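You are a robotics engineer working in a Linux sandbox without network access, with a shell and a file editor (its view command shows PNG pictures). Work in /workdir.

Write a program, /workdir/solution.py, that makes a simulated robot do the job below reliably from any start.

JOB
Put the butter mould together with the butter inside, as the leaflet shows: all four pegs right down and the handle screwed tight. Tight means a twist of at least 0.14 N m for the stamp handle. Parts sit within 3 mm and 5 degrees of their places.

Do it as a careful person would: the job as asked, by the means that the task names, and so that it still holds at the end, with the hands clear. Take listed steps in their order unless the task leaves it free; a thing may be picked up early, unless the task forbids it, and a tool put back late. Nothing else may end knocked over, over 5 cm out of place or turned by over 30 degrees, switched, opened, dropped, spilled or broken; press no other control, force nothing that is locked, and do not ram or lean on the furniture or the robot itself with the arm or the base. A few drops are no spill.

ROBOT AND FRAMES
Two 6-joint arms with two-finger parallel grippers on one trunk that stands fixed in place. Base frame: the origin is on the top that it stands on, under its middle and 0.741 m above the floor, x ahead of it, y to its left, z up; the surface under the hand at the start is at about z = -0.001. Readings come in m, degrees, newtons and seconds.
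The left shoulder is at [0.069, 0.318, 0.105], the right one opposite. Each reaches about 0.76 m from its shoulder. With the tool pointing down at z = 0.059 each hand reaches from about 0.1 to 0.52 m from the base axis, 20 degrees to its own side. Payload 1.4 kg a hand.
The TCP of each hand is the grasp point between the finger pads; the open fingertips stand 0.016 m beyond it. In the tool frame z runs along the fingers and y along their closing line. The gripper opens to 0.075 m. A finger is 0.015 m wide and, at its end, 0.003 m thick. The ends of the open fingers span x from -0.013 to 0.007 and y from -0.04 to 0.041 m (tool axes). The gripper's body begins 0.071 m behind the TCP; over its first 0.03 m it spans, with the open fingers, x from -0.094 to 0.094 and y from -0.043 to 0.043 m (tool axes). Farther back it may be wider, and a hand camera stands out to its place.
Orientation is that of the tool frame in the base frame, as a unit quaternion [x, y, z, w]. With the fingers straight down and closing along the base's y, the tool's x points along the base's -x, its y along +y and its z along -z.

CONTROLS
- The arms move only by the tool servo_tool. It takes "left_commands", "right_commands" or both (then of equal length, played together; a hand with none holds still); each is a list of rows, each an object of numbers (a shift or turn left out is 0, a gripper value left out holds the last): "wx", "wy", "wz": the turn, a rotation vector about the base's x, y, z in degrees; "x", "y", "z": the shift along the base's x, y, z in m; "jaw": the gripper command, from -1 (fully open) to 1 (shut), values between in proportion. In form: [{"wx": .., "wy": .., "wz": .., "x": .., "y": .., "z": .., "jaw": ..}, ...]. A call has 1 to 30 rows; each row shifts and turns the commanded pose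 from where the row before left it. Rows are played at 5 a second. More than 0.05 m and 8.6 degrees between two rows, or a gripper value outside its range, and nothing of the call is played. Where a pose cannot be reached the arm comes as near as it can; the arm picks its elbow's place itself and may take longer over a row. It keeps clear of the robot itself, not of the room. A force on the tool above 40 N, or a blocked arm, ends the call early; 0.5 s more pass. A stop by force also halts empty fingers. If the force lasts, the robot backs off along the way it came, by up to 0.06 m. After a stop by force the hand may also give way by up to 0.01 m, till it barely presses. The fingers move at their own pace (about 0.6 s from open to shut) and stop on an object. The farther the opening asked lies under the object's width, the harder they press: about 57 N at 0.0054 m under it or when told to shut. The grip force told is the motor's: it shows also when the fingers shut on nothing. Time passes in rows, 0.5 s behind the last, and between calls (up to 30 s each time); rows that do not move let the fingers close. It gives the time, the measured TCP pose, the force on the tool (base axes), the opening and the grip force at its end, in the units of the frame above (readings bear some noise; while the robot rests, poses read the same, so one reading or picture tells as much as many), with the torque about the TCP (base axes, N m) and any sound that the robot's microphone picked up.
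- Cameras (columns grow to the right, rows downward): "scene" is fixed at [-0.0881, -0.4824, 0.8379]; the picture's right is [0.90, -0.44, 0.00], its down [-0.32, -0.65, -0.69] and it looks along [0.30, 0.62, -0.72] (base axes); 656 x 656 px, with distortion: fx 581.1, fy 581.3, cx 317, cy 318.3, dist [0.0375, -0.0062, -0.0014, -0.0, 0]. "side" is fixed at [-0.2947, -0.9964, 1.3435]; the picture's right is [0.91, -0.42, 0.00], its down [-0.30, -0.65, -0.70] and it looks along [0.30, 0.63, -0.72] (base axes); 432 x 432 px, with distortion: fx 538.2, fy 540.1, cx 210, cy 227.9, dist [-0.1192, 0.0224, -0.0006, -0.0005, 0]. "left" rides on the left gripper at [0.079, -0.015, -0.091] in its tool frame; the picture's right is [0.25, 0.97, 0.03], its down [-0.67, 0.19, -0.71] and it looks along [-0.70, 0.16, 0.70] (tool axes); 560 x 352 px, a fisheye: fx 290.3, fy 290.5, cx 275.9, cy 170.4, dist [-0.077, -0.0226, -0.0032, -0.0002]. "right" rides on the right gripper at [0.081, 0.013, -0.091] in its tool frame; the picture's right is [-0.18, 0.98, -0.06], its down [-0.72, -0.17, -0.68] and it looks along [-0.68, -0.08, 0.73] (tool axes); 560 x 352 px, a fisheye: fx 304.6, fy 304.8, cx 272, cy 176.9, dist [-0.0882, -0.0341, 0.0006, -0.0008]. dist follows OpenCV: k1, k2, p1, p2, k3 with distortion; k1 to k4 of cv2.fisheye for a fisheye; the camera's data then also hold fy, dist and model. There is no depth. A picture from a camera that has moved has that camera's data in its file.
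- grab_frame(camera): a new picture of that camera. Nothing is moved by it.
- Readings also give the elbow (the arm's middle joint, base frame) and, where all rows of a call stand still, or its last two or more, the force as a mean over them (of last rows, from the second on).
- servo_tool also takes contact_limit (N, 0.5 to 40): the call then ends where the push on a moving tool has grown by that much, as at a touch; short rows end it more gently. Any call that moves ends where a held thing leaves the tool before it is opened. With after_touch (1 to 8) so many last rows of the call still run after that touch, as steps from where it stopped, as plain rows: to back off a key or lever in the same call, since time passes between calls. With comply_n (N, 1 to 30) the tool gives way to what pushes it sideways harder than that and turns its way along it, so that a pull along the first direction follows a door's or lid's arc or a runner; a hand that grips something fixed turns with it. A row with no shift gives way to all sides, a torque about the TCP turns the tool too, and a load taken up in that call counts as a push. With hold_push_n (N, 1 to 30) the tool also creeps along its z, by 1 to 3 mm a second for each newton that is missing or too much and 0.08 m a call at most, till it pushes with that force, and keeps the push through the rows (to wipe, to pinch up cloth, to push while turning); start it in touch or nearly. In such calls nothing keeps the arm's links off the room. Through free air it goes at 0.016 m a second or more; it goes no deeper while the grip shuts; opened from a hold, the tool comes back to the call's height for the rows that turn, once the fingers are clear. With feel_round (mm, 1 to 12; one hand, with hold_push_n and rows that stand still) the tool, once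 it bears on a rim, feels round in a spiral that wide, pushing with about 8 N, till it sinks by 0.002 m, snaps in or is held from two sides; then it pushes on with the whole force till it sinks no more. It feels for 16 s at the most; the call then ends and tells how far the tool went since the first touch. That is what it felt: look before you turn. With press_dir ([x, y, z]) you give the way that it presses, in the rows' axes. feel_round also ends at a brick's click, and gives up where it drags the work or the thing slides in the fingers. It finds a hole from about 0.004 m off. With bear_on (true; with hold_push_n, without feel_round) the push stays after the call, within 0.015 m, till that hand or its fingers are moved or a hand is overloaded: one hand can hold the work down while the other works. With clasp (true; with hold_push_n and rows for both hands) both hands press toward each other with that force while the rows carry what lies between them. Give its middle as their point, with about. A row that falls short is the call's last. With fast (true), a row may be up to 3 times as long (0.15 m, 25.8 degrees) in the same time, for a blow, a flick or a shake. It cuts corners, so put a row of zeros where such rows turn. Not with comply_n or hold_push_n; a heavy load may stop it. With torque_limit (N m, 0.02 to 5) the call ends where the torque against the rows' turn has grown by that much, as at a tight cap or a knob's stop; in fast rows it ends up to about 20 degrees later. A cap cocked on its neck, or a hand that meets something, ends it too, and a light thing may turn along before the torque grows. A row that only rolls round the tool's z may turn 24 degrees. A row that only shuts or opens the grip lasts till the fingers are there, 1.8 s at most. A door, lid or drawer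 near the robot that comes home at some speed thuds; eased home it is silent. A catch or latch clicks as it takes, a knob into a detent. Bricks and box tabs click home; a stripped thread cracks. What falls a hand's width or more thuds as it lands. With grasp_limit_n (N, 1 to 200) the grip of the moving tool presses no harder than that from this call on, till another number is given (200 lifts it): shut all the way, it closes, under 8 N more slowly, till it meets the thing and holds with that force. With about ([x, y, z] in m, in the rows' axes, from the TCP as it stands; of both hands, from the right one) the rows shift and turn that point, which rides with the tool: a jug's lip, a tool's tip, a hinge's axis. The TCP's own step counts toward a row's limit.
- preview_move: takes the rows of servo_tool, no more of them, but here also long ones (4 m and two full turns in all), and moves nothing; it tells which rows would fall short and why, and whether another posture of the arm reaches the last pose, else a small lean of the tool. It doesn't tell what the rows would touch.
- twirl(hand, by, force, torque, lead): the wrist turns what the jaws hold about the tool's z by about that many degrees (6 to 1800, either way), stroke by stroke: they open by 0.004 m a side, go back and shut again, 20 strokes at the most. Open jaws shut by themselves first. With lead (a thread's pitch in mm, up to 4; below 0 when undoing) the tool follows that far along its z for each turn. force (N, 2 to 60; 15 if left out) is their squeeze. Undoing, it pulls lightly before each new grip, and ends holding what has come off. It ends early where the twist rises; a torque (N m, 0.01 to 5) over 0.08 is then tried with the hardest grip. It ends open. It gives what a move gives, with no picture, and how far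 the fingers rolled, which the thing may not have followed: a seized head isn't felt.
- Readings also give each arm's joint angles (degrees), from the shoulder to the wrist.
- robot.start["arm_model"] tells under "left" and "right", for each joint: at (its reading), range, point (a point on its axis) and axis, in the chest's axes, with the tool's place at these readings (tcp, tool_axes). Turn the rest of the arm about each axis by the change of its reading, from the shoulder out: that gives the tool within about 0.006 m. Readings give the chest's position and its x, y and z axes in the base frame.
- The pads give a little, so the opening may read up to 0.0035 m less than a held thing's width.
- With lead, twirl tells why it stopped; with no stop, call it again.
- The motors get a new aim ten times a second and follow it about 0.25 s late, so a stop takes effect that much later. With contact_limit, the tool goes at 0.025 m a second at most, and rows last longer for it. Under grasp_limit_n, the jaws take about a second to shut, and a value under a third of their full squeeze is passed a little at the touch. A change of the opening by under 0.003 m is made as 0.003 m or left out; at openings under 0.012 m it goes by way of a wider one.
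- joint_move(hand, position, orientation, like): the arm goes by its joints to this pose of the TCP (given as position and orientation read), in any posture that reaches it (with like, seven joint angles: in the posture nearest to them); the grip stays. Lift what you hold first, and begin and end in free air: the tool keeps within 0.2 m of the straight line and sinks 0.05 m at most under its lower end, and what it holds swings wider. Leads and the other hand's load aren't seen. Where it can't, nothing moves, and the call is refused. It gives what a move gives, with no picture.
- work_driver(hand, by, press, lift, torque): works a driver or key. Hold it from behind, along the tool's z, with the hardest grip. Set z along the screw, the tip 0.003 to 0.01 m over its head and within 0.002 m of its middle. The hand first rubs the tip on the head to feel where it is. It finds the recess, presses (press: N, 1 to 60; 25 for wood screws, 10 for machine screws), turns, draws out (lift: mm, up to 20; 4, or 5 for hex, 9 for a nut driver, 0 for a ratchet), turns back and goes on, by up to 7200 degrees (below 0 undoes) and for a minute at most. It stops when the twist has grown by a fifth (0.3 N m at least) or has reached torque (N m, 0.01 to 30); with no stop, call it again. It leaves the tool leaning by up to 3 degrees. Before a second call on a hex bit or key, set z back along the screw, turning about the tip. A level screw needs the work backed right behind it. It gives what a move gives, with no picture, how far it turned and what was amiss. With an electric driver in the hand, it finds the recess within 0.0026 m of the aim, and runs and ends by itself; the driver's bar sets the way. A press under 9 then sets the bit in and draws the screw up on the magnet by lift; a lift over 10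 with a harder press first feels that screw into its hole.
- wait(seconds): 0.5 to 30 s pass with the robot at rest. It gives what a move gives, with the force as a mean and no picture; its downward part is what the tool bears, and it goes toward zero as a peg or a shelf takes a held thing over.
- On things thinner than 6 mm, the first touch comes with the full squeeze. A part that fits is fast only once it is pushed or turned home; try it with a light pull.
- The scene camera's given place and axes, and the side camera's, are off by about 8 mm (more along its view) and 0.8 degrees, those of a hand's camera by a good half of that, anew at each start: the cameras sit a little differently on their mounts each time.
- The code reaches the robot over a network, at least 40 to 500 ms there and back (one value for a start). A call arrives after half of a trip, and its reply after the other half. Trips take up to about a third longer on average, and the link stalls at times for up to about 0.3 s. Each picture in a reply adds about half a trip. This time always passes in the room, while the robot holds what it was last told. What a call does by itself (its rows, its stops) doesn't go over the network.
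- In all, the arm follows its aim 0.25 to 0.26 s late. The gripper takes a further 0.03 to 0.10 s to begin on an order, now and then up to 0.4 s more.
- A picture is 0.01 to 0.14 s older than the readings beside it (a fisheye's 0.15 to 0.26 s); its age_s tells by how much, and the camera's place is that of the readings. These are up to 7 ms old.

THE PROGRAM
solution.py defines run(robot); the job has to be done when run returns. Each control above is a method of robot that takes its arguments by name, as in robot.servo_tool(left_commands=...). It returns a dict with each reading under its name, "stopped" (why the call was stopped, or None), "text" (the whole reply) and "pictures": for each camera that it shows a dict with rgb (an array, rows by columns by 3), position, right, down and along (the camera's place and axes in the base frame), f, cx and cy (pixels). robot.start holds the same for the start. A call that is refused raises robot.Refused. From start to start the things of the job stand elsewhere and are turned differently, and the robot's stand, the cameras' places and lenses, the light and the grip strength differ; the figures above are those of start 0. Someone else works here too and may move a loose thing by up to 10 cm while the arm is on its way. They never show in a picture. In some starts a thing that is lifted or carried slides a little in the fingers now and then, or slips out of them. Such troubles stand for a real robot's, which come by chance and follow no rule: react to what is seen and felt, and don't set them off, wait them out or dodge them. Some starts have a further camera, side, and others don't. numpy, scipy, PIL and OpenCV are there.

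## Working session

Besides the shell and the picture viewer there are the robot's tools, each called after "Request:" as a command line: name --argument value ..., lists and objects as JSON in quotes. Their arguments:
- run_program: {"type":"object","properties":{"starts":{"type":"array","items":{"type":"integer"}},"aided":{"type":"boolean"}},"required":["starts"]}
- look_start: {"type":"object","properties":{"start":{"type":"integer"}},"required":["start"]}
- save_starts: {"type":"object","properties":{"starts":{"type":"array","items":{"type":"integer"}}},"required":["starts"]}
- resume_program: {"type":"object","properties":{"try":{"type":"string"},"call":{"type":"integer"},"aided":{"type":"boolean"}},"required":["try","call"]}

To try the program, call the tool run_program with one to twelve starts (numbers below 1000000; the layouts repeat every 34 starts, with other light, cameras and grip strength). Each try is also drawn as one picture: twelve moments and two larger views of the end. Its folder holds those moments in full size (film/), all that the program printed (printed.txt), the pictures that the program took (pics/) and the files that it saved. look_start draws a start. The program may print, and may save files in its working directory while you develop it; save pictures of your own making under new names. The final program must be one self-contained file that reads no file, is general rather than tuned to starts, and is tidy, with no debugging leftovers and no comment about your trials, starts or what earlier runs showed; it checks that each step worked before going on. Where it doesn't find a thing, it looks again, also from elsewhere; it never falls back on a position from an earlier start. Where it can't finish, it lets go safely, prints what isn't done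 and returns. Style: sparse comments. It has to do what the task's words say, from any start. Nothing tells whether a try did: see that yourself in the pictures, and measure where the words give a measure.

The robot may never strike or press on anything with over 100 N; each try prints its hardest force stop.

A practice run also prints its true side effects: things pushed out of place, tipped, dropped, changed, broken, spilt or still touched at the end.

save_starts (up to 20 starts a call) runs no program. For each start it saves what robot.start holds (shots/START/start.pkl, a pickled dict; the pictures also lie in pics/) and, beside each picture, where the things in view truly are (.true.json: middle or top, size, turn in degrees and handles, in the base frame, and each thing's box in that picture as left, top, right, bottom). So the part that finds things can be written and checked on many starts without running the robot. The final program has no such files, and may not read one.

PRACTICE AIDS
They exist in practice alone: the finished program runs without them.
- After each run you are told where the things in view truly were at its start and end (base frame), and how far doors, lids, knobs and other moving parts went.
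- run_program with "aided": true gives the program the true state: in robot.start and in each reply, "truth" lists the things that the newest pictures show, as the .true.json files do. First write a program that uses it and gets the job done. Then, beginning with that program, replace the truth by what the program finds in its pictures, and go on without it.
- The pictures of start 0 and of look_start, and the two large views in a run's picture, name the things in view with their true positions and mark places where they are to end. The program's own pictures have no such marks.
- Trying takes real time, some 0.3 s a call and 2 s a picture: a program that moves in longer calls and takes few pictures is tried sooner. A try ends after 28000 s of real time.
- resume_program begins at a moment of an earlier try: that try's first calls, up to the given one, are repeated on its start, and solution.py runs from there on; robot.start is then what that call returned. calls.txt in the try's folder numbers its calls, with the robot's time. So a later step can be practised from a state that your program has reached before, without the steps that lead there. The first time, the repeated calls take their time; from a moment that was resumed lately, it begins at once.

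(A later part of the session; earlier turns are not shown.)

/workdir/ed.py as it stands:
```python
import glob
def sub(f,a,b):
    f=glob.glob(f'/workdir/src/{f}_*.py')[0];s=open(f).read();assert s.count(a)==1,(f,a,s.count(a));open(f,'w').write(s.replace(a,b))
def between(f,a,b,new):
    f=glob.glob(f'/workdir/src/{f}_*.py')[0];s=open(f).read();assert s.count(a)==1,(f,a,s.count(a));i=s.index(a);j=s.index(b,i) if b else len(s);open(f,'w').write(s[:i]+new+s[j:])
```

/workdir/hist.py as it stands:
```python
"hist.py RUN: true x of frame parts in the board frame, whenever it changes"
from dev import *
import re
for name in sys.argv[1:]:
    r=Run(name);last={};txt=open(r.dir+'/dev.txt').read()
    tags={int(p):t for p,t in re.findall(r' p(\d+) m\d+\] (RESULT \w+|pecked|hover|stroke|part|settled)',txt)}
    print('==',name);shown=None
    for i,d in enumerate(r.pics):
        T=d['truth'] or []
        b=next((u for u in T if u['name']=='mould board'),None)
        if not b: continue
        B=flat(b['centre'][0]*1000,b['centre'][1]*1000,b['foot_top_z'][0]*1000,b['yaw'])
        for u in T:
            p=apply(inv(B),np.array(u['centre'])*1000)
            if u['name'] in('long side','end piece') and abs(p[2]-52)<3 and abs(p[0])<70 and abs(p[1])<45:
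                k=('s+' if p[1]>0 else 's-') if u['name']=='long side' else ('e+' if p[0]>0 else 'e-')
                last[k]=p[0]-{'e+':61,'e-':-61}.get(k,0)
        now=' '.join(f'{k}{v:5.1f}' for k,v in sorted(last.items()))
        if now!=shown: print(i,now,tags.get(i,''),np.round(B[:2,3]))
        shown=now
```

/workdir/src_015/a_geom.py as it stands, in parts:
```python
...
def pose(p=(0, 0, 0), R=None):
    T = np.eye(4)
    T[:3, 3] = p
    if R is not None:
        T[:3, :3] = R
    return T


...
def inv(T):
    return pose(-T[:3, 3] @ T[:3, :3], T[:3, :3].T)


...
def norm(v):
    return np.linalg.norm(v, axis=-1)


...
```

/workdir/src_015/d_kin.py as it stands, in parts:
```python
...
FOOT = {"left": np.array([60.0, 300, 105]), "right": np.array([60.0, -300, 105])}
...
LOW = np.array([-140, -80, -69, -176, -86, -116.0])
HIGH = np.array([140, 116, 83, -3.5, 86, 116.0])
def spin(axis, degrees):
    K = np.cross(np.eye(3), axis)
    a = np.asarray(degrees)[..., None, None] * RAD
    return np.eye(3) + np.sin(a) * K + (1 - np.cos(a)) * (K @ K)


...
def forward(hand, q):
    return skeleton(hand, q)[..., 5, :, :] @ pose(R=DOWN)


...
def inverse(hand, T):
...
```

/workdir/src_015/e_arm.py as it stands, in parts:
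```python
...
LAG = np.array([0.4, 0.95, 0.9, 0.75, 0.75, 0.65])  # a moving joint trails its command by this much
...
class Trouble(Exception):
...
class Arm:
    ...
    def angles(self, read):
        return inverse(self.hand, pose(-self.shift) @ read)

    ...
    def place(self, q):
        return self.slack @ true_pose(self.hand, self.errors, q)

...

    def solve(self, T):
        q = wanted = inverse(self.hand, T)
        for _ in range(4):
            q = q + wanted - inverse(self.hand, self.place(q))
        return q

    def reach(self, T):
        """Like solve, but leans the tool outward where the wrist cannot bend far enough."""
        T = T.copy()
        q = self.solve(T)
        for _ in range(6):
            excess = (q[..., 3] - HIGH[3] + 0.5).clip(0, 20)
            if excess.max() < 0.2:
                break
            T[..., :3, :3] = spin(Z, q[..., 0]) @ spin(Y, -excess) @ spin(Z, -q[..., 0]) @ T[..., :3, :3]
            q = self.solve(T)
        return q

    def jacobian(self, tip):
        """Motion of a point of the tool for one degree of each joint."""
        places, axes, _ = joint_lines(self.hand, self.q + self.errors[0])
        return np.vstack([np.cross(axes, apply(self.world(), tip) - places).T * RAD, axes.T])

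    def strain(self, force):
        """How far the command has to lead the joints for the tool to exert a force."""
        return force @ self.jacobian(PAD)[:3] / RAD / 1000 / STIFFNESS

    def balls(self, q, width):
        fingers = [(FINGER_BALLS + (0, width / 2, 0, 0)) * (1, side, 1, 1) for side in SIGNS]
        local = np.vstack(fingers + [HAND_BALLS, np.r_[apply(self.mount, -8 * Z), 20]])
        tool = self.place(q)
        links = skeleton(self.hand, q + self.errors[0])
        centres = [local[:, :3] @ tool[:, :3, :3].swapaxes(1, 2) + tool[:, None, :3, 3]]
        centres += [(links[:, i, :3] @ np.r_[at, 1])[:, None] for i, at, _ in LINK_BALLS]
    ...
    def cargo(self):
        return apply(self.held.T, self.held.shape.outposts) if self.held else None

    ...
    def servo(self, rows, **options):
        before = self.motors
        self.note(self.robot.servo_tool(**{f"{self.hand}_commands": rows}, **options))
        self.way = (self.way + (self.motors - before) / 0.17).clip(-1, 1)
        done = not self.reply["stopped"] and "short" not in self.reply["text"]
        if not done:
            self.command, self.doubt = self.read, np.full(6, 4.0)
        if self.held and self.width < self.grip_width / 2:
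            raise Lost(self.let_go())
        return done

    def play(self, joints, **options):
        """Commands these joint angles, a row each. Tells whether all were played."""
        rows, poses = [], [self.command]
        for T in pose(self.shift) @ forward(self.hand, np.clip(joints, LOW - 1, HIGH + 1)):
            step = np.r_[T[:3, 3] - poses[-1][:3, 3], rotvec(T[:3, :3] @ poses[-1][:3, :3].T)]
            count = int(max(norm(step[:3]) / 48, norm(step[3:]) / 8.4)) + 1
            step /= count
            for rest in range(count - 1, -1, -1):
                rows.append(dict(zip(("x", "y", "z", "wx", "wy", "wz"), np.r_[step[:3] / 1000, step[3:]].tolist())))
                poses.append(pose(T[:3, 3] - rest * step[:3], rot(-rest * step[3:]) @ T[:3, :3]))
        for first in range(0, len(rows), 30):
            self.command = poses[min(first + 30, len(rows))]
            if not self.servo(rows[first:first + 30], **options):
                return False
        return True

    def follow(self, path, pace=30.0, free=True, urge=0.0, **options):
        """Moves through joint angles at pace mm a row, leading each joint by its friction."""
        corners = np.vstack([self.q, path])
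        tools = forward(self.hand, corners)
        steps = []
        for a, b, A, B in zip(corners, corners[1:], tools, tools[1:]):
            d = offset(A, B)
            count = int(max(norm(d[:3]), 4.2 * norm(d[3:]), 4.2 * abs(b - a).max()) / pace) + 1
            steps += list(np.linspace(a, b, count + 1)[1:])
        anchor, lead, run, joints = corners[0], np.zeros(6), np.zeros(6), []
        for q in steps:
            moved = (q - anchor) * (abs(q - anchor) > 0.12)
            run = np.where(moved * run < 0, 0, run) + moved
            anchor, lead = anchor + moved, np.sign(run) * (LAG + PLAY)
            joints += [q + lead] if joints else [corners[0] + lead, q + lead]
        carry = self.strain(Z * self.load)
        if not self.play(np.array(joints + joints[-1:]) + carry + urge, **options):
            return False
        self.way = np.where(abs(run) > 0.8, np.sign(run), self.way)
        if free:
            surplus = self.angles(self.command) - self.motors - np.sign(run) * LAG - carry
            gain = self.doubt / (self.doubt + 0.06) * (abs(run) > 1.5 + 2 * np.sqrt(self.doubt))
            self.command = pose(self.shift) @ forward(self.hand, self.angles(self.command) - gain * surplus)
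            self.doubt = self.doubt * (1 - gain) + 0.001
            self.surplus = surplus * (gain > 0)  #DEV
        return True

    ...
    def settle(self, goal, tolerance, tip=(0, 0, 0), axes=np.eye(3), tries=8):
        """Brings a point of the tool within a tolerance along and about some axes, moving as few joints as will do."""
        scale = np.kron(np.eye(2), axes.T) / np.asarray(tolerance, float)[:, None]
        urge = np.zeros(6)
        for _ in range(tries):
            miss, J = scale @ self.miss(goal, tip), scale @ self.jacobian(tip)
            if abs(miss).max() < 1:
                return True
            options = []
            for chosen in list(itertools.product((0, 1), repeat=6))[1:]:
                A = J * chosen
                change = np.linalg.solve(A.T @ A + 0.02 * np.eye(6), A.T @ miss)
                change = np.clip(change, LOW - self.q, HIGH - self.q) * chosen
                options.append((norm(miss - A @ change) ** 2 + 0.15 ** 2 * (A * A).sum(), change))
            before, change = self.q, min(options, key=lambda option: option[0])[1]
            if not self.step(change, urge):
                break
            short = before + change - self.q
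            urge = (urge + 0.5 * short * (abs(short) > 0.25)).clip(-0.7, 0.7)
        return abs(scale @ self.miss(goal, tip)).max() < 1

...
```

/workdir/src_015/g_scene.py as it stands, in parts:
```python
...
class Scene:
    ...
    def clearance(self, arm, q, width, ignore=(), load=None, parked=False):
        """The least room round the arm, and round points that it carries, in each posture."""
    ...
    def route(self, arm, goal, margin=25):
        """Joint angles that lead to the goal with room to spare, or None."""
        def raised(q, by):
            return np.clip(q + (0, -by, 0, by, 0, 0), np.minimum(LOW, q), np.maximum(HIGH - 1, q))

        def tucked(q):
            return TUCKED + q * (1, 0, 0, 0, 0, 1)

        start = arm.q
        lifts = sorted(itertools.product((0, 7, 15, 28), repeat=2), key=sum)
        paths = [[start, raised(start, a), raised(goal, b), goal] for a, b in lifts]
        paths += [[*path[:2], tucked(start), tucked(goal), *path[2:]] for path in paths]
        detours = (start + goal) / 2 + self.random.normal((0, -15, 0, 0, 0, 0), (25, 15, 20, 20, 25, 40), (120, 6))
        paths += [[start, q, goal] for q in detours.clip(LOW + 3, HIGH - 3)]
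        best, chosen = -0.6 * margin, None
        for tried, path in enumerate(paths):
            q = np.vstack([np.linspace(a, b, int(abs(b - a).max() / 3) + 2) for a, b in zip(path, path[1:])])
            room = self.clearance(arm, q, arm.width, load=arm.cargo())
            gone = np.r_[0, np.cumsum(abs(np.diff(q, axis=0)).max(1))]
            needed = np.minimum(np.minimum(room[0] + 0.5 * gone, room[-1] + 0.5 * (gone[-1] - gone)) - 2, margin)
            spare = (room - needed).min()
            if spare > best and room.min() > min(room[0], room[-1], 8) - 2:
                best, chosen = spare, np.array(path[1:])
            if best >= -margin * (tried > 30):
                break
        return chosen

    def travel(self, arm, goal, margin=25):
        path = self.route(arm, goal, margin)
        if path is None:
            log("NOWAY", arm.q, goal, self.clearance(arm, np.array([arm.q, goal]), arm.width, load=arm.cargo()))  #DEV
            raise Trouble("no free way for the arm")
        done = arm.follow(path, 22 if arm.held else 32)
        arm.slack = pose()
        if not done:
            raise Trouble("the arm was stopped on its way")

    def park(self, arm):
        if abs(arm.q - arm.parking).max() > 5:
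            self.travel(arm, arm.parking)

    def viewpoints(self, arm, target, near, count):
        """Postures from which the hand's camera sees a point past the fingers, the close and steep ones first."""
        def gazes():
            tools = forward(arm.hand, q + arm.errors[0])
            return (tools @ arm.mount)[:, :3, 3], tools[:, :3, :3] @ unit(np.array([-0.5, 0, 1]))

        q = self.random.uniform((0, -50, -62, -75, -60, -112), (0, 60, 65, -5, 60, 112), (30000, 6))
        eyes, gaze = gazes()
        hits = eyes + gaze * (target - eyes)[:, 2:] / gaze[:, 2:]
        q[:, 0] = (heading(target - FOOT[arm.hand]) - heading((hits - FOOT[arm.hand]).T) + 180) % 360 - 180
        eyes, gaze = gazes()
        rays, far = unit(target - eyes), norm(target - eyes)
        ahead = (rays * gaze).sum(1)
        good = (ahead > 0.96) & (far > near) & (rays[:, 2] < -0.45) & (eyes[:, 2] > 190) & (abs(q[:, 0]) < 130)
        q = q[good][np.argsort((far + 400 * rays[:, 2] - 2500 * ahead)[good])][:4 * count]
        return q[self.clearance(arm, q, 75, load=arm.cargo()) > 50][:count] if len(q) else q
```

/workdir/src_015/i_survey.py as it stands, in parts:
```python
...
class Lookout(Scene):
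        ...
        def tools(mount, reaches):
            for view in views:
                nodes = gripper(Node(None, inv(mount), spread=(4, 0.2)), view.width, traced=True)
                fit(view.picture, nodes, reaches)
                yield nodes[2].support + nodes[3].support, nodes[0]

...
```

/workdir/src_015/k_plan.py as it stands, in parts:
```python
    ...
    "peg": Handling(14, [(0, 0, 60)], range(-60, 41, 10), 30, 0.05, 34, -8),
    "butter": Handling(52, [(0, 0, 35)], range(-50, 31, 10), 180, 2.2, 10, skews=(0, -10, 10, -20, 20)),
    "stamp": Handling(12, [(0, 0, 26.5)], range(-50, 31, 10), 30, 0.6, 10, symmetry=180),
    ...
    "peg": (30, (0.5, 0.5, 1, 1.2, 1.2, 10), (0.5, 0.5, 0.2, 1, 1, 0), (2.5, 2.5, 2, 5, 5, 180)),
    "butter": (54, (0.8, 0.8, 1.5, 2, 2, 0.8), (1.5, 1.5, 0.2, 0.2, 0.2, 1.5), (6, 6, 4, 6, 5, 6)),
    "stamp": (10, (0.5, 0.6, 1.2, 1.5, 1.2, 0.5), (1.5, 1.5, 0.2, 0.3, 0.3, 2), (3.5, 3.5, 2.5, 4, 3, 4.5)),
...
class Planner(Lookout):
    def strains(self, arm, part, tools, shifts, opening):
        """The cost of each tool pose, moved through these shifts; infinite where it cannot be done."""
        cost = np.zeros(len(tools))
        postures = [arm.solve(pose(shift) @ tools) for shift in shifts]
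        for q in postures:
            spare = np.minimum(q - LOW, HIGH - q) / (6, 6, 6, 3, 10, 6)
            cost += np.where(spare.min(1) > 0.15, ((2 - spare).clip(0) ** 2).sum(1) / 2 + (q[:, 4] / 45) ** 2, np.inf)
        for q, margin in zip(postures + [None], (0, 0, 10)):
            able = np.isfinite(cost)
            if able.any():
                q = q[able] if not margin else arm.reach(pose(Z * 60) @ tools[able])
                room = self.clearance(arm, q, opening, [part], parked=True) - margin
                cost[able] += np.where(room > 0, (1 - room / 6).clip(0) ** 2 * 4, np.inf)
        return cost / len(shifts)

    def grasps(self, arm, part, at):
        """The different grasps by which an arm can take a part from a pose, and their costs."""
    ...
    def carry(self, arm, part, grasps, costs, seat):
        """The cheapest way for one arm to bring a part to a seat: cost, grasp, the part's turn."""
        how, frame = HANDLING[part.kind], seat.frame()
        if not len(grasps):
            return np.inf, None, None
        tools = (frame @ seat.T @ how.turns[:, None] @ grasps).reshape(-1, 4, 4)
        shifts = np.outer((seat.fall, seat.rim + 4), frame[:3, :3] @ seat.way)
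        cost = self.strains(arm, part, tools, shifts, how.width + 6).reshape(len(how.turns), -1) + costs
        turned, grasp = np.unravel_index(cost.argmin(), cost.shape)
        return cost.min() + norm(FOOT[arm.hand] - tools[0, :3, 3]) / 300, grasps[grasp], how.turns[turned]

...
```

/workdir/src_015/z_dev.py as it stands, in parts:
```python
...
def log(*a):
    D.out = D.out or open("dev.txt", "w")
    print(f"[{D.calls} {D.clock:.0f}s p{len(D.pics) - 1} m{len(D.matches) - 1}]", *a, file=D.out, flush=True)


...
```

```bash
cd /workdir && grep -h "SAYS" runs/015_*/dev.txt | cut -c1-330 | sed 's/^\[[^]]*\]//' | sort | uniq -c | sort -rn | head -30; cat dev.py
```

```text
      2  SAYS servo_tool ['stopped in row 3 (left hand): the held thing left the tool; the commanded pose is now the measured one'] stopped in row 3 (left hand): the held thing left the tool; the commanded pose is now the measured one
      2  SAYS servo_tool ['stopped in row 13 (left hand): the torque grew by the amount asked; the commanded pose is now the measured one'] stopped in row 13 (left hand): the torque grew by the amount asked; the commanded pose is now the measured one
      1  SAYS servo_tool ['stops so far: 1, the hardest at 42 N', 'stopped in row 21 (left hand): the force on the tool passed its limit at 42 N (the readings are from after the stop); the commanded pose is now the measured one'] stopped in row 21 (left hand): the force on the tool passed its limit at 42 N (the readin
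      1  SAYS servo_tool ['stopped in row 9 (left hand): the held thing left the tool; the commanded pose is now the measured one'] stopped in row 9 (left hand): the held thing left the tool; the commanded pose is now the measured one
      1  SAYS servo_tool ['stopped in row 30 (right hand): the torque grew by the amount asked; the commanded pose is now the measured one'] stopped in row 30 (right hand): the torque grew by the amount asked; the commanded pose is now the measured one
      1  SAYS servo_tool ['stopped in row 3 (right hand): the held thing left the tool; the commanded pose is now the measured one'] stopped in row 3 (right hand): the held thing left the tool; the commanded pose is now the measured one
      1  SAYS servo_tool ['stopped in row 17 (right hand): the torque grew by the amount asked; the commanded pose is now the measured one'] stopped in row 17 (right hand): the torque grew by the amount asked; the commanded pose is now the measured one
      1  SAYS servo_tool ['stopped in row 12 (left hand): the torque grew by the amount asked; the commanded pose is now the measured one'] stopped in row 12 (left hand): the torque grew by the amount asked; the commanded pose is now the measured one
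      1  SAYS servo_tool ['stopped in row 10 (left hand): the held thing left the tool; the commanded pose is now the measured one'] stopped in row 10 (left hand): the held thing left the tool; the commanded pose is now the measured one
      1  SAYS servo_tool ['right hand out of reach, approached as far as the arm can: row 9 (row 9: joint 4 at its end (1 is at the shoulder); short by 0.003 m and 0.0 degrees)'] None
      1  SAYS servo_tool ['right hand out of reach, approached as far as the arm can: row 29 (row 29: joint 4 at its end (1 is at the shoulder); short by 0.01 m and 1.0 degrees)'] None
      1  SAYS servo_tool ['right hand out of reach, approached as far as the arm can: row 1 (row 1: joint 4 at its end (1 is at the shoulder); short by 0.006 m and 1.0 degrees)'] None
      1  SAYS servo_tool ['left hand out of reach, approached as far as the arm can: row 9 (row 9: joint 4 at its end (1 is at the shoulder); short by 0.017 m and 5.0 degrees)'] None
      1  SAYS servo_tool ['left hand out of reach, approached as far as the arm can: row 8 (row 8: joint 4 at its end (1 is at the shoulder); short by 0.004 m and 0.0 degrees)'] None
      1  SAYS servo_tool ['left hand out of reach, approached as far as the arm can: row 6 (row 6: joint 4 at its end (1 is at the shoulder); short by 0.011 m and 1.0 degrees)'] None
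      1  SAYS servo_tool ['left hand out of reach, approached as far as the arm can: row 26 (row 26: joint 4 at its end (1 is at the shoulder); short by 0.011 m and 3.0 degrees)'] None
      1  SAYS servo_tool ['left hand out of reach, approached as far as the arm can: row 18 (row 18: joint 4 at its end (1 is at the shoulder); short by 0.006 m and 4.0 degrees)'] None
      1  SAYS servo_tool ['left hand out of reach, approached as far as the arm can: row 16 (row 16: joint 4 at its end (1 is at the shoulder); short by 0.005 m and 4.0 degrees)'] None
      1  SAYS servo_tool ["right hand out of reach, approached as far as the arm can: row 15 (row 15: the arm can't take that pose from this posture; short by 0.004 m and 1.0 degrees)"] None
import pickle,sys,os,glob,json
exec(open('/workdir/src/a_geom.py').read())
from mont import mont
np.set_printoptions(precision=2,suppress=True,linewidth=170)
def rays(pic,uv):
    K=np.array([[pic.scale[0],0,pic.middle[0]],[0,pic.scale[1],pic.middle[1]],[0,0,1]])
    uv=np.asarray(uv,float).reshape(-1,1,2)
    p=(cv2.fisheye.undistortPoints(uv,K,pic.dist) if pic.fisheye else cv2.undistortPoints(uv,K,pic.dist))[:,0]
    return unit(np.c_[p,np.ones(len(p))])
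def rectify(pic,T,xr,yr,res):
    "T: plane pose in camera"
    xs=np.arange(xr[0],xr[1],res);ys=np.arange(yr[1],yr[0],-res)
    G=np.stack([*np.meshgrid(xs,ys),np.zeros((len(ys),len(xs)))],-1)
    uv,ok=pic.project(apply(T,G))
    return cv2.remap(pic.rgb,uv.astype(np.float32),None,cv2.INTER_CUBIC)
def ticks(im,xr,yr,res,step=5):
    im=im.copy()
    for x in range(int(np.ceil(xr[0]/step))*step,int(xr[1]),step):
        for y in range(int(np.ceil(yr[0]/step))*step,int(yr[1]),step):
            u,v=int(round((x-xr[0])/res)),int(round((yr[1]-y)/res))
            cv2.circle(im,(u,v),1,(0,255,255) if x%(2*step)==0 and y%(2*step)==0 else (0,90,255),-1)
            if x%(2*step)==0: cv2.putText(im,str(x),(u-8,10),0,.35,(255,255,255))
            if y%(2*step)==0: cv2.putText(im,str(y),(0,v+4),0,.35,(255,255,255))
    return im
def readT(r,h): return pose(np.array(r[h+'_position'])*1000,Rotation.from_quat(r[h+'_orientation']).as_matrix())
exec(open('/workdir/src/c_fit.py').read())
def draw(pic,nodes,scale=2,step=3):
    im=cv2.resize(pic.rgb,None,fx=scale,fy=scale,interpolation=cv2.INTER_CUBIC)
    for n in nodes:
        if n.shape:
            P,_,o,_=trace(pic,n,nodes,step)
            for (u,v),k in zip(pic.project(P)[0],o):
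                cv2.circle(im,(int(((u+.5)*scale-.5)*16),int(((v+.5)*scale-.5)*16)),10,(0,0,255) if not n.traced else (255,0,255) if k else (0,255,255),-1,cv2.LINE_AA,4)
    return im
def load(run): return pickle.load(open(f'runs/{run}/log.pkl','rb'))[0]
def tpose(e,name,i=0):
    t=[t for t in e['truth'] if t['name']==name][i]
    return flat(t['centre'][0]*1000,t['centre'][1]*1000,t['foot_top_z'][0]*1000,t['yaw'])
import scipy.sparse as sp, scipy.sparse.linalg as spl
_S=Shape.__init__
def _init(self,solids,marks=()):
    _S(self,solids,marks);self.allp=np.vstack([self.points,*marks])
Shape.__init__=_init
def pfit(scenes,build,par,sig,reaches=(5,3,3,3),verbose=True):
    """scenes: (picture,nodes); node.name selects the shape from build(par). Shared Node objects share poses. 'bias' px: shift of edges toward the dark side"""
    par0=dict(par);keys=[k for k in par if sig.get(k,3)>0]
    free=[]
    for _,ns in scenes:
        free+=[n for n in ns if n.spread is not None and not any(n is m for m in free)]
    col={id(n):len(keys)+1+6*i for i,n in enumerate(free)};N=len(keys)+1+6*len(free)
    for reach in reaches:
        S=build(par);dS={}
        for k in keys:
            S2=build({**par,k:par[k]+.01})
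            for nm in S: dS.setdefault(nm,[]).append((S2[nm].allp-S[nm].allp)/.01)
        dS={k:np.array(v) for k,v in dS.items()}
        idx={nm:norm(S[nm].ends[:,:,None]-S[nm].allp).argmin(-1) for nm in S}
        Js=[];PL=[];W=[]
        for pic,ns in scenes:
            for n in ns:
                if getattr(n,'name',None) in S: n.shape=S[n.name]
            for n in ns:
                if not(n.shape and n.traced): continue
                P,Nn,o,e=trace(pic,n,ns)
                if len(P)<2: continue
                pl,w=find_edges(pic,P,Nn,reach);pull=Nn*(pic.f/norm(P))[:,None]
                J=np.zeros((len(P),N),np.float32)
                v=pic.sample(pic.smooth,unit(P)[:,None]+np.array([-2,2.])[:,None]*Nn[:,None]/pic.f)[0].mean(-1)
                J[:,len(keys)]=(v[:,0]-v[:,1])/(v[:,0]+v[:,1]+10)
                for a in n.chain():
                    if a.spread is not None:
                        T=a.seen();c=col[id(a)];J[:,c:c+3]=pull@T[:3,:3];J[:,c+3:c+6]=np.cross(P-T[:3,3],pull)@T[:3,:3]*RAD
                if getattr(n,'name',None) in S and keys:
                    T=n.seen();Pl=apply(inv(T),P);a,b=n.shape.ends[e,0],n.shape.ends[e,1];t=(norm(Pl-a)/norm(b-a))[:,None]
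                    ii=idx[n.name][e];D=dS[n.name][:,ii[:,0]]*(1-t)+dS[n.name][:,ii[:,1]]*t
                    J[:,:len(keys)]=np.einsum('kni,ni->nk',D,pull@T[:3,:3])
                Js.append(sp.csr_matrix(J));PL.append(pl);W.append(w*np.where(o,1,.6)[:,None])
        J=sp.vstack(Js).astype(float);PL=np.vstack(PL);W=np.vstack(W)
        st=np.r_[[sig.get(k,3) for k in keys],sig.get('bias',1),np.concatenate([n.spread for n in free])]**-2.
        home=np.r_[[par0[k]-par[k] for k in keys],0,np.concatenate([offset(n.T,n.prior) for n in free])]
        d=np.zeros(N)
        for width in np.geomspace(reach/2,max(reach/6,.6),6):
            miss=PL-(J@d)[:,None];sh=W*np.exp(-.5*(miss/width)**2);sh/=sh.sum(1,keepdims=True)+.15
            tr=sh.sum(1)/(1+width**2);aim=(sh*PL).sum(1)/(sh.sum(1)+1e-9)
            H=(J.T@J.multiply(tr[:,None])).toarray()+np.diag(st);d=np.linalg.solve(H,J.T@(tr*aim)+st*home)
        for i,k in enumerate(keys): par[k]+=d[i]
        for n in free: n.T=n.T@twist(d[col[id(n)]:col[id(n)]+6])
        if verbose: print('reach',reach,'n',len(aim),'share %.2f rms %.2f bias %.2f'%(sh.sum(1).mean(),np.sqrt((tr*(aim-J@d)**2).sum()/tr.sum()),d[len(keys)]))
    err=np.sqrt(np.diag(np.linalg.inv(H)))
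    if verbose: print(', '.join(f'{k}={par[k]:.2f}({err[i]:.2f})' for i,k in enumerate(keys)))
    return par
def named(name,*a,**k):
    n=Node(*a,**k);n.name=name;return n
exec(open('/workdir/src/b_shapes.py').read())
BOARD=SHAPES["board"]
def gripper0(tool,w,traced=False):
    return [Node(tool,pose(),PALM,traced=False)]+[Node(tool,pose(Y*s*w/2),FINGERS[s],traced=traced,margin=0 if traced else 1.5) for s in(-1,1)]
def mount(L,h):
    E=[e for e in L if e['tag']=='jaw' and e['cam']==h]
    A=[inv(Picture(e['pic']).pose)@readT(e['r'],h) for e in L if e['cam']==h]
    T=A[0]@twist(np.median([offset(A[0],a) for a in A],0))
    t=Node(None,T,spread=(4,.25));sc=[(Picture(e['pic']),[t]+gripper0(t,e['r'][h+'_width']*1000,True)) for e in E]
    fit(*sc[-1],reaches=(30,20,10,5));pfit(sc,lambda p:{},{},{'bias':.01},verbose=False)
    return T,t.T
exec(open('/workdir/src/d_kin.py').read())
def canon(j,h):
    m=1 if h=='left' else -1
    return np.array([-m*j[0],j[1],j[3]-90,j[4]-90,m*(j[5]-90),m*j[6]])
NAMES={'mould board':'board','slotted holder':'rack','butter block':'butter','butter stamp':'stamp','stamp handle':'handle','butter tile':'tile','stoneware jar':'jar'}
def shot(s): return pickle.load(open(f'/workdir/shots/{s}/start.pkl','rb'))
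from lay import truth
def true_things(tr):
    out=[]
    for t in tr:
        n=NAMES.get(t['name'],t['name'])
        if n not in SHAPES: continue
        T=flat(t['centre'][0]*1000,t['centre'][1]*1000,t['foot_top_z'][0]*1000,t['yaw'])
        if n=='handle' and t['tilt']>45: T=flat(*np.array(t['centre'])*1000,t['yaw'])@turn(X*85)@pose(-Z*25.5)
        out.append((n,T,t['tilt']))
    return out
for f in ('e_arm','g_scene','h_search'): exec(open(f'/workdir/src/{f}.py').read())
class Fake:
    def __init__(s,start): s.start=start
class Run:
    def __init__(s,name):
        s.dir=glob.glob(f'/workdir/runs/{name}')[0];s.__dict__.update(pickle.load(open(s.dir+'/log.pkl','rb')))
    def pic(s,i):
        d=s.pics[i];return Picture(dict(d,rgb=cv2.imdecode(d['rgb'],1)))
    def nodes(s,k,after=True):
        m=s.matches[k];tool=Node(None,inv(m['mount']));w=Node(Node(tool,m['slack'] if after else pose()),inv(m['tool']));ns=[]
        for kind,p,T0,T1,tr,sp,su,ct in m['things']: ns.append(named(kind,None,T1 if after else T0,SHAPES[kind],traced=tr))
        for n,t in zip(ns,m['things']): n.parent=w if t[1]==-1 else tool if t[1]==-2 else ns[t[1]]
        return s.pic(m['pic']),ns+(gripper(tool,m['width']) if m['width'] is not None else [])
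def log(*a): pass
def error(*a): return ""
for f in sorted(glob.glob('/workdir/src/[i-y]_*.py')): exec(open(f).read())
def replay_views(r,s,n=10):
    sc=Lookout(Fake(shot(s)));views=[]
    for i in range(n):
        d=dict(r.pics[i],rgb=cv2.imdecode(r.pics[i]['rgb'],1))
        for a,(read,way,w,q) in zip(sc.arms,d['arms']): a.read,a.way,a.width=read,way,w;a.motors=a.angles(read)
        views.append(View(d,sc.arms,next((a for a in sc.arms if a.hand==d['camera']),None)))
    return sc,views
def sub(f,a,b):
    f=glob.glob(f'/workdir/src/{f}_*.py')[0];s=open(f).read();assert s.count(a)==1,(f,a,s.count(a));open(f,'w').write(s.replace(a,b))
class FakeView:
    def __init__(s,r,k):
        m=r.matches[k];s.picture=r.pic(m['pic']);s.arm=Arm.__new__(Arm);s.arm.mount=m['mount'];s.slack=pose();s.T=m['tool'];s.width=m['width'];s.paints=None;s.postures=[]
        s.arm.world=lambda:s.slack@s.T
    def mount(s): return s.arm.mount
    def unslacked(s): return s.T
    def eye(s): return s.slack@s.T@s.arm.mount
def rebuild(r,k):
    "view, things (at their fitted poses, with their priors), spreads"
    m=r.matches[k];v=FakeView(r,k);ts=[Thing(t[0],t[2]) for t in m['things']];sp={}
    for t,d in zip(ts,m['things']):
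        t.parent=None if d[1]==-1 else v.arm if d[1]==-2 else ts[d[1]]
        if t.parent: t.T=d[3]
        if d[4]: sp[t]=d[5]
    return v,ts,sp
def board_truth(r,p,board):
    b=next(u for u in r.pics[p]['truth'] if u['name']=='mould board')
    yaw=b['yaw']+180*round((heading(board.T[:,0])-b['yaw'])/180)
    return flat(b['centre'][0]*1000,b['centre'][1]*1000,b['foot_top_z'][0]*1000,yaw)
```

```bash
cd /workdir && grep -h VERDICT runs/01[45]_*/dev.txt | cut -c1-250; python3 hist.py 015_start5 015_start7 015_start10 015_start11 014_start12 2>&1 | cut -c1-200 | tail -50
```

```text
[554 1207s p128 m253] VERDICT side 0.7/0, side 1.3/0, piece 1.3/0, piece 1.3/0, peg 0.6/0, peg 1.9/0, peg 1.1/0, peg 1.2/0, block 0.0/2, stamp 1.4/0, handle 1.4/0
[646 1411s p136 m335] VERDICT side 1.6/0, side 1.5/0, piece 3.6/2, piece 1.2/1, peg 0.7/0, peg 2.7/1, peg 2.8/2, peg 1.5/0, block 2.2/0, stamp 6.1/0, handle 6.1/0
[561 1205s p128 m333] VERDICT side 0.8/0, side 0.7/0, piece 1.2/1, piece 1.2/0, peg 0.3/0, peg 1.4/0, peg 0.7/0, peg 1.2/0, block 2.2/1, stamp 3.0/1, handle 3.0/0
[722 1479s p170 m426] VERDICT side 0.6/0, side 0.5/0, piece 1.8/0, piece 0.9/0, peg 1.5/0, peg 0.4/0, peg 0.6/0, peg 1.3/0, block 3.2/1, stamp 1.0/1, handle 1.0/0
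[761 1542s p162 m393] VERDICT side 1.0/0, side 2.8/0, piece 2.6/1, piece 0.2/1, peg 1.6/0, peg 2.1/0, peg 1.5/0, peg 3.0/0, block 2.2/1, stamp 1.0/1, handle 1.0/0
[653 1681s p148 m320] VERDICT side 1.4/0, side 1.0/0, piece 1.0/0, piece 1.4/0, peg 0.8/0, peg 1.9/0, peg 0.4/0, peg 1.6/0, block 2.0/0, stamp 1.4/0, handle 1.7/0
[619 1401s p136 m290] VERDICT side 2.0/0, side 2.2/0, piece 0.3/0, piece 1.8/0, peg 1.8/0, peg 1.5/0, peg 2.7/0, peg 1.8/0, block 3.2/0, stamp 1.4/1, handle 1.7/0
[939 1882s p189 m1132] VERDICT side 3.1/1, side 4.0/1, piece 1.2/1, piece 5.1/1, peg 3.6/0, peg 3.4/0, peg 4.7/0, peg 2.6/0, block 5.1/2, stamp 1.4/0, handle 1.4/0
145 e+  2.6 e- -0.5 s+  0.6 s- -0.6 stroke [ 223. -161.]
146 e+  2.6 e- -0.5 s+  2.1 s- -0.6 stroke [ 223. -161.]
148 e+  2.6 e-  0.2 s+  2.1 s- -0.6 stroke [ 223. -161.]
149 e+  2.6 e-  0.2 s+  2.8 s-  0.1 stroke [ 223. -161.]
150 e+  2.6 e-  0.2 s+  3.5 s- -0.6 stroke [ 223. -161.]
151 e+  2.6 e-  0.2 s+  3.5 s-  0.1 stroke [ 223. -161.]
152 e+  2.6 e-  0.2 s+  3.5 s-  0.8 stroke [ 223. -161.]
153 e+  3.3 e-  0.2 s+  2.8 s-  0.7  [ 223. -161.]
157 e+  2.6 e-  0.2 s+  2.8 s-  0.7 hover [ 223. -161.]
== 015_start11
0   [319. 120.]
46 s+ -0.3 RESULT long [319. 120.]
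52 s+ -0.3 s-  1.3 pecked [319. 120.]
53 s+ -0.3 s-  2.3 RESULT long [319. 120.]
60 e+  0.0 s+ -0.3 s-  0.3 RESULT end [319. 120.]
69 e+  1.0 e-  0.0 s+  0.7 s-  1.3 RESULT end [319. 120.]
90 e+  1.0 e-  0.0 s+ -0.3 s-  1.3 RESULT peg [319. 120.]
96 e+  2.0 e-  0.0 s+ -0.3 s-  2.3 pecked [319. 120.]
110 e+  2.1 e-  0.0 s+ -0.3 s-  2.3 RESULT butter [319. 120.]
125 e+  2.0 e- -1.0 s+ -0.3 s-  1.3 pecked [319. 120.]
126 e+  2.0 e- -0.0 s+ -0.3 s-  1.3 RESULT handle [319. 120.]
129 e+  2.0 e- -1.0 s+ -0.3 s-  1.3 stroke [319. 120.]
130 e+  2.0 e- -0.0 s+ -0.3 s-  1.3 stroke [319. 120.]
131 e+  2.0 e- -1.0 s+ -0.3 s-  1.3 stroke [319. 120.]
132 e+  2.0 e- -0.0 s+ -0.3 s-  1.3 stroke [319. 120.]
133 e+  2.0 e- -1.0 s+ -0.3 s-  1.3 stroke [319. 120.]
134 e+  2.0 e- -0.0 s+ -0.3 s-  1.3 stroke [319. 120.]
135 e+  2.0 e- -1.0 s+ -0.3 s-  1.3 stroke [319. 120.]
136 e+  2.0 e- -0.0 s+ -0.3 s-  1.3 stroke [319. 120.]
139 e+  1.1 e- -2.0 s+ -1.3 s- -0.7  [319. 120.]
143 e+  1.1 e- -1.0 s+ -1.3 s- -0.7 hover [319. 120.]
== 014_start12
0   [343. 218.]
39 s+ -1.3 RESULT long [343. 218.]
46 s+ -1.3 s- -0.1 RESULT long [343. 218.]
53 e+  0.4 s+ -2.1 s- -0.9 RESULT end [343. 218.]
60 e+  0.4 e-  0.2 s+  0.1 s-  0.7 RESULT end [343. 217.]
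66 e+  0.4 e-  0.2 s+ -0.5 s-  0.7 pecked [343. 217.]
67 e+  0.4 e- -0.4 s+ -0.5 s-  0.7 RESULT peg [343. 217.]
73 e+  0.4 e- -0.4 s+ -0.5 s- -0.1 pecked [343. 217.]
74 e+  1.0 e- -0.6 s+  0.1 s-  0.5 RESULT peg [343. 218.]
95 e+  0.4 e- -1.2 s+ -0.5 s- -0.1 RESULT butter [343. 217.]
114 e+  0.4 e- -1.2 s+ -0.5 s- -0.9 stroke [343. 217.]
118 e+  0.4 e- -1.2 s+ -0.5 s- -0.1 stroke [343. 217.]
119 e+  1.8 e- -1.2 s+ -0.5 s- -0.9 stroke [343. 217.]
120 e+  1.8 e- -0.4 s+ -0.5 s- -0.9 stroke [343. 217.]
121 e+  0.4 e- -0.4 s+ -0.5 s- -0.9 stroke [343. 217.]
122 e+  0.4 e- -1.0 s+ -0.5 s- -0.7 stroke [343. 217.]
123 e+  1.2 e- -1.0 s+ -0.5 s- -0.1 stroke [343. 217.]
125 e+  1.2 e- -1.0 s+ -0.5 s- -0.7  [343. 217.]
```

```bash
cd /workdir && cat > edit3.py <<'EOF'
from ed import *
between('e','    def solve(self, T):','    def jacobian','''    def solve(self, T):
        zero = self.errors[0]
        q = inverse(self.hand, T) - zero
        for _ in range(3):
            q = inverse(self.hand, T @ np.linalg.inv(self.place(q)) @ forward(self.hand, q + zero)) - zero
        return q

    def reading(self, q):
        return pose(self.shift) @ forward(self.hand, q)

    def spare(self, q):
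        """How far the joints are from their ends. The controller checks them for the pose as read, too."""
        both = np.array([q, inverse(self.hand, self.reading(q))])
        return np.minimum(both - LOW, HIGH - both).min(0)

    def bounded(self, q):
        ends = LOW - (1, 1, 4, 1, 1, 1), HIGH + 1
        return self.angles(forward(self.hand, inverse(self.hand, self.reading(np.clip(q, *ends))).clip(*ends)))

    def reach(self, T):
        """Like solve, but leans the tool outward or draws it inward where the wrist or the elbow is at its end."""
        T = T.copy()
        for _ in range(12):
            q = self.solve(T)
            elbow, wrist = (0.5 - self.spare(q)[..., 2:4]).clip(0, 20).T
            if max(elbow.max(), wrist.max()) < 0.3:
                break
            swing = spin(Z, q[..., 0])
            T[..., :3, :3] = swing @ spin(Y, -0.6 * wrist) @ spin(Z, -q[..., 0]) @ T[..., :3, :3]
            T[..., :3, 3] += swing[..., 0] * (elbow * np.sign(q[..., 2]))[..., None]
        return q

''')
sub('e','''            self.command, self.doubt = self.read, np.full(6, 4.0)''','''            self.command, self.doubt = self.read, np.full(6, 0.1 if self.reply["stopped"] else 4.0)''')
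sub('e','''pose(self.shift) @ forward(self.hand, np.clip(joints, LOW - 1, HIGH + 1)):''','''self.reading(self.bounded(joints)):''')
sub('e','''        for q in steps:
            moved''','''        for q in self.bounded(steps):
            moved''')
sub('e','''        if free:
            surplus = self.angles(self.command) - self.motors - np.sign(run) * LAG - carry
            gain = self.doubt / (self.doubt + 0.06) * (abs(run) > 1.5 + 2 * np.sqrt(self.doubt))
            self.command = pose(self.shift) @ forward(self.hand, self.angles(self.command) - gain * surplus)
''','''        if free and self.q[2] > -40:
            most = 0.4 + 2 * np.sqrt(self.doubt)
            surplus = (self.angles(self.command) - self.motors - np.sign(run) * LAG - carry).clip(-most, most)
            gain = self.doubt / (self.doubt + 0.06) * (abs(run) > 1.1 + most)
            self.command = self.reading(self.angles(self.command) - gain * surplus)
''')
sub('e','''            options = []
            for chosen''','''            options, spare = [], self.spare(self.q).clip(0)
            ends = np.where(self.q < (LOW + HIGH) / 2, (-spare, HIGH - self.q), (LOW - self.q, spare))
            for chosen''')
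sub('e','''np.clip(change, LOW - self.q, HIGH - self.q) * chosen''','''change.clip(*ends) * chosen''')
sub('g','''            room = self.clearance(arm, q, arm.width, load=arm.cargo())
            gone''','''            room = self.clearance(arm, arm.bounded(q), arm.width, load=arm.cargo())
            room = np.minimum(room, 10 * arm.spare(q)[:, 2] + 60)
            gone''')
between('g','    def travel(self','    def viewpoints','''    def travel(self, arm, goal, margin=25):
        for extra in (0, 20):
            path = self.route(arm, goal, margin + extra)
            if path is None:
                log("NOWAY", arm.q, goal, self.clearance(arm, np.array([arm.q, goal]), arm.width, load=arm.cargo()))  #DEV
                raise Trouble("there is no free way for the arm")
            done = arm.follow(path, 22 if arm.held or extra else 32)
            arm.slack = pose()
            if done:
                return
        raise Trouble("the arm is stopped on its way")

    def park(self, arm):
        if abs(arm.q - arm.bounded(arm.parking)).max() > 5:
            self.travel(arm, arm.parking)

''')
sub('g','''        return q[self.clearance(arm, q, 75, load=arm.cargo()) > 50][:count] if len(q) else q''',
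'''        q = q[arm.spare(q).min(1) > 0]
        return q[self.clearance(arm, q, 75, load=arm.cargo()) > 50][:count] if len(q) else q''')
sub('k','''spare = np.minimum(q - LOW, HIGH - q) / (6, 6, 6, 3, 10, 6)''','''spare = arm.spare(q) / (6, 6, 6, 3, 10, 6)''')
sub('k','''180, 2.2, 10, skews=''','''180, 2.2, 10, -15, skews=''')
sub('k','''(54, (0.8, 0.8, 1.5, 2, 2, 0.8)''','''(54, (0.6, 0.5, 2, 1, 1.2, 1)''')
sub('k','''        return cost.min() + norm(FOOT[arm.hand] - tools[0, :3, 3]) / 300, grasps[grasp], how.turns[turned]''',
'''        far = norm(FOOT[arm.hand] - tools[0, :3, 3])
        unsteady = far / 300 + (max(far - 380, 0) / 40) ** 2 * (seat.fall > 0)
        return cost.min() + unsteady, grasps[grasp], how.turns[turned]''')
EOF
python3 edit3.py; grep -n "settled\|pecked\|hover\|RESULT butter\|PLAN butter" runs/015_start8/dev.txt | sed -n '/PLAN butter/,/RESULT butter/p' | cut -c1-210 | head -30; grep -h "RESULT" runs/01[45]*/dev.txt | awk '{k=$6; for(i=7;i<=NF;i++) if($i ~ /^[01]\.[0-9]+\//){split($i,a,"/"); s[k]=s[k]" "a[1]; break}} END{for(k in s) print k, s[k]}' | while read k r; do echo $k $(echo $r | tr ' ' '\n' | sort -n | head -8); done
```

```text
228:[381 830s p91 m267] PLAN butter right tilt 30 cost 5.5 direct
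240:[400 870s p96 m272] settled [-0.2  0.1 53.3  0.3  0.2  0.1] true [ -0.9   1.1 106. ] t2 err [-0.9  1.   0.7]
241:[401 872s p96 m272] settled [ 0.8 -0.1 57.7 -0.  -0.4  0.1] 
243:[403 874s p97 m273] pecked [ 1.1 -1.1 54.4 -0.  -0.2 -0. ] [0.6, 2.9, 0.3] true [  0.   0. 108.] t1 err [-1.   1.1  1.6]
245:[405 876s p98 m274] settled [ 0.2 -0.4 54.2  0.1  0.1 -0. ] true [ -0.9   1.1 107. ] t1 err [-1.2  1.5  0.8]
246:[413 889s p98 m274] settled [ 1.   1.  59.9  0.3 -1.5  0.2] 
248:[415 891s p99 m275] pecked [ 0.   1.2 51.5  0.8 -1.1  0.2] [1.3, 3.7, 0.4] true [ -1.9   2.1 105. ] t0 err [-1.5  1.2  1.5]
250:[420 898s p100 m276] settled [-2.   0.2 52.2  0.2  0.4 -0. ] true [ -2.9   1.2 105. ] t1 err [-1.1  1.   0.8]
251:[421 900s p100 m276] settled [-1.8  0.2 57.2 -0.1 -0.2 -0.1] 
253:[423 902s p101 m277] pecked [-3.7  1.2 49.6  0.5  2.5  0.1] [3.0, 4.3, 0.9] true [ -3.9   2.2 103. ] t4 err [-1.1  1.2  1.4]
256:[425 906s p102 m296] hover [-0.1 -2.4 45.8 -0.1  7.3 -0.9] true [-3.  -0.8 90. ] t18 err [-5.7  1.6 -7.6]
259:[431 914s p103 m315] hover [-11.7  -1.2  31.    0.4  29.6   0.1] true [-6.   0.3 78. ] t33 err [-5.1  1.6 -2.1]
260:[436 924s p103 m315] hovered [ 1.1 -0.4 36.  -0.  -1.8  0.1]
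262:[441 931s p104 m316] RESULT butter False 0.00/0 c0.00 [-0.  0.  0.  0.  0.  0.] true [-7.1 -1.6 77. ] t33 err [-7.1 -1.6 25. ]
end 0.69 0.71 0.72 0.75 0.77 0.77 0.77 0.80
butter 0.00 0.52 0.71 0.86 0.87 0.89 0.90 0.94
long 0.71 0.71 0.74 0.75 0.76 0.77 0.79 0.80
peg 0.63 0.67 0.69 0.71 0.71 0.73 0.75 0.76
handle 0.76 0.78 0.80 0.83 0.88 0.88
stamp 0.65 0.74 0.77 0.79 0.80 0.80 0.80 0.81
```

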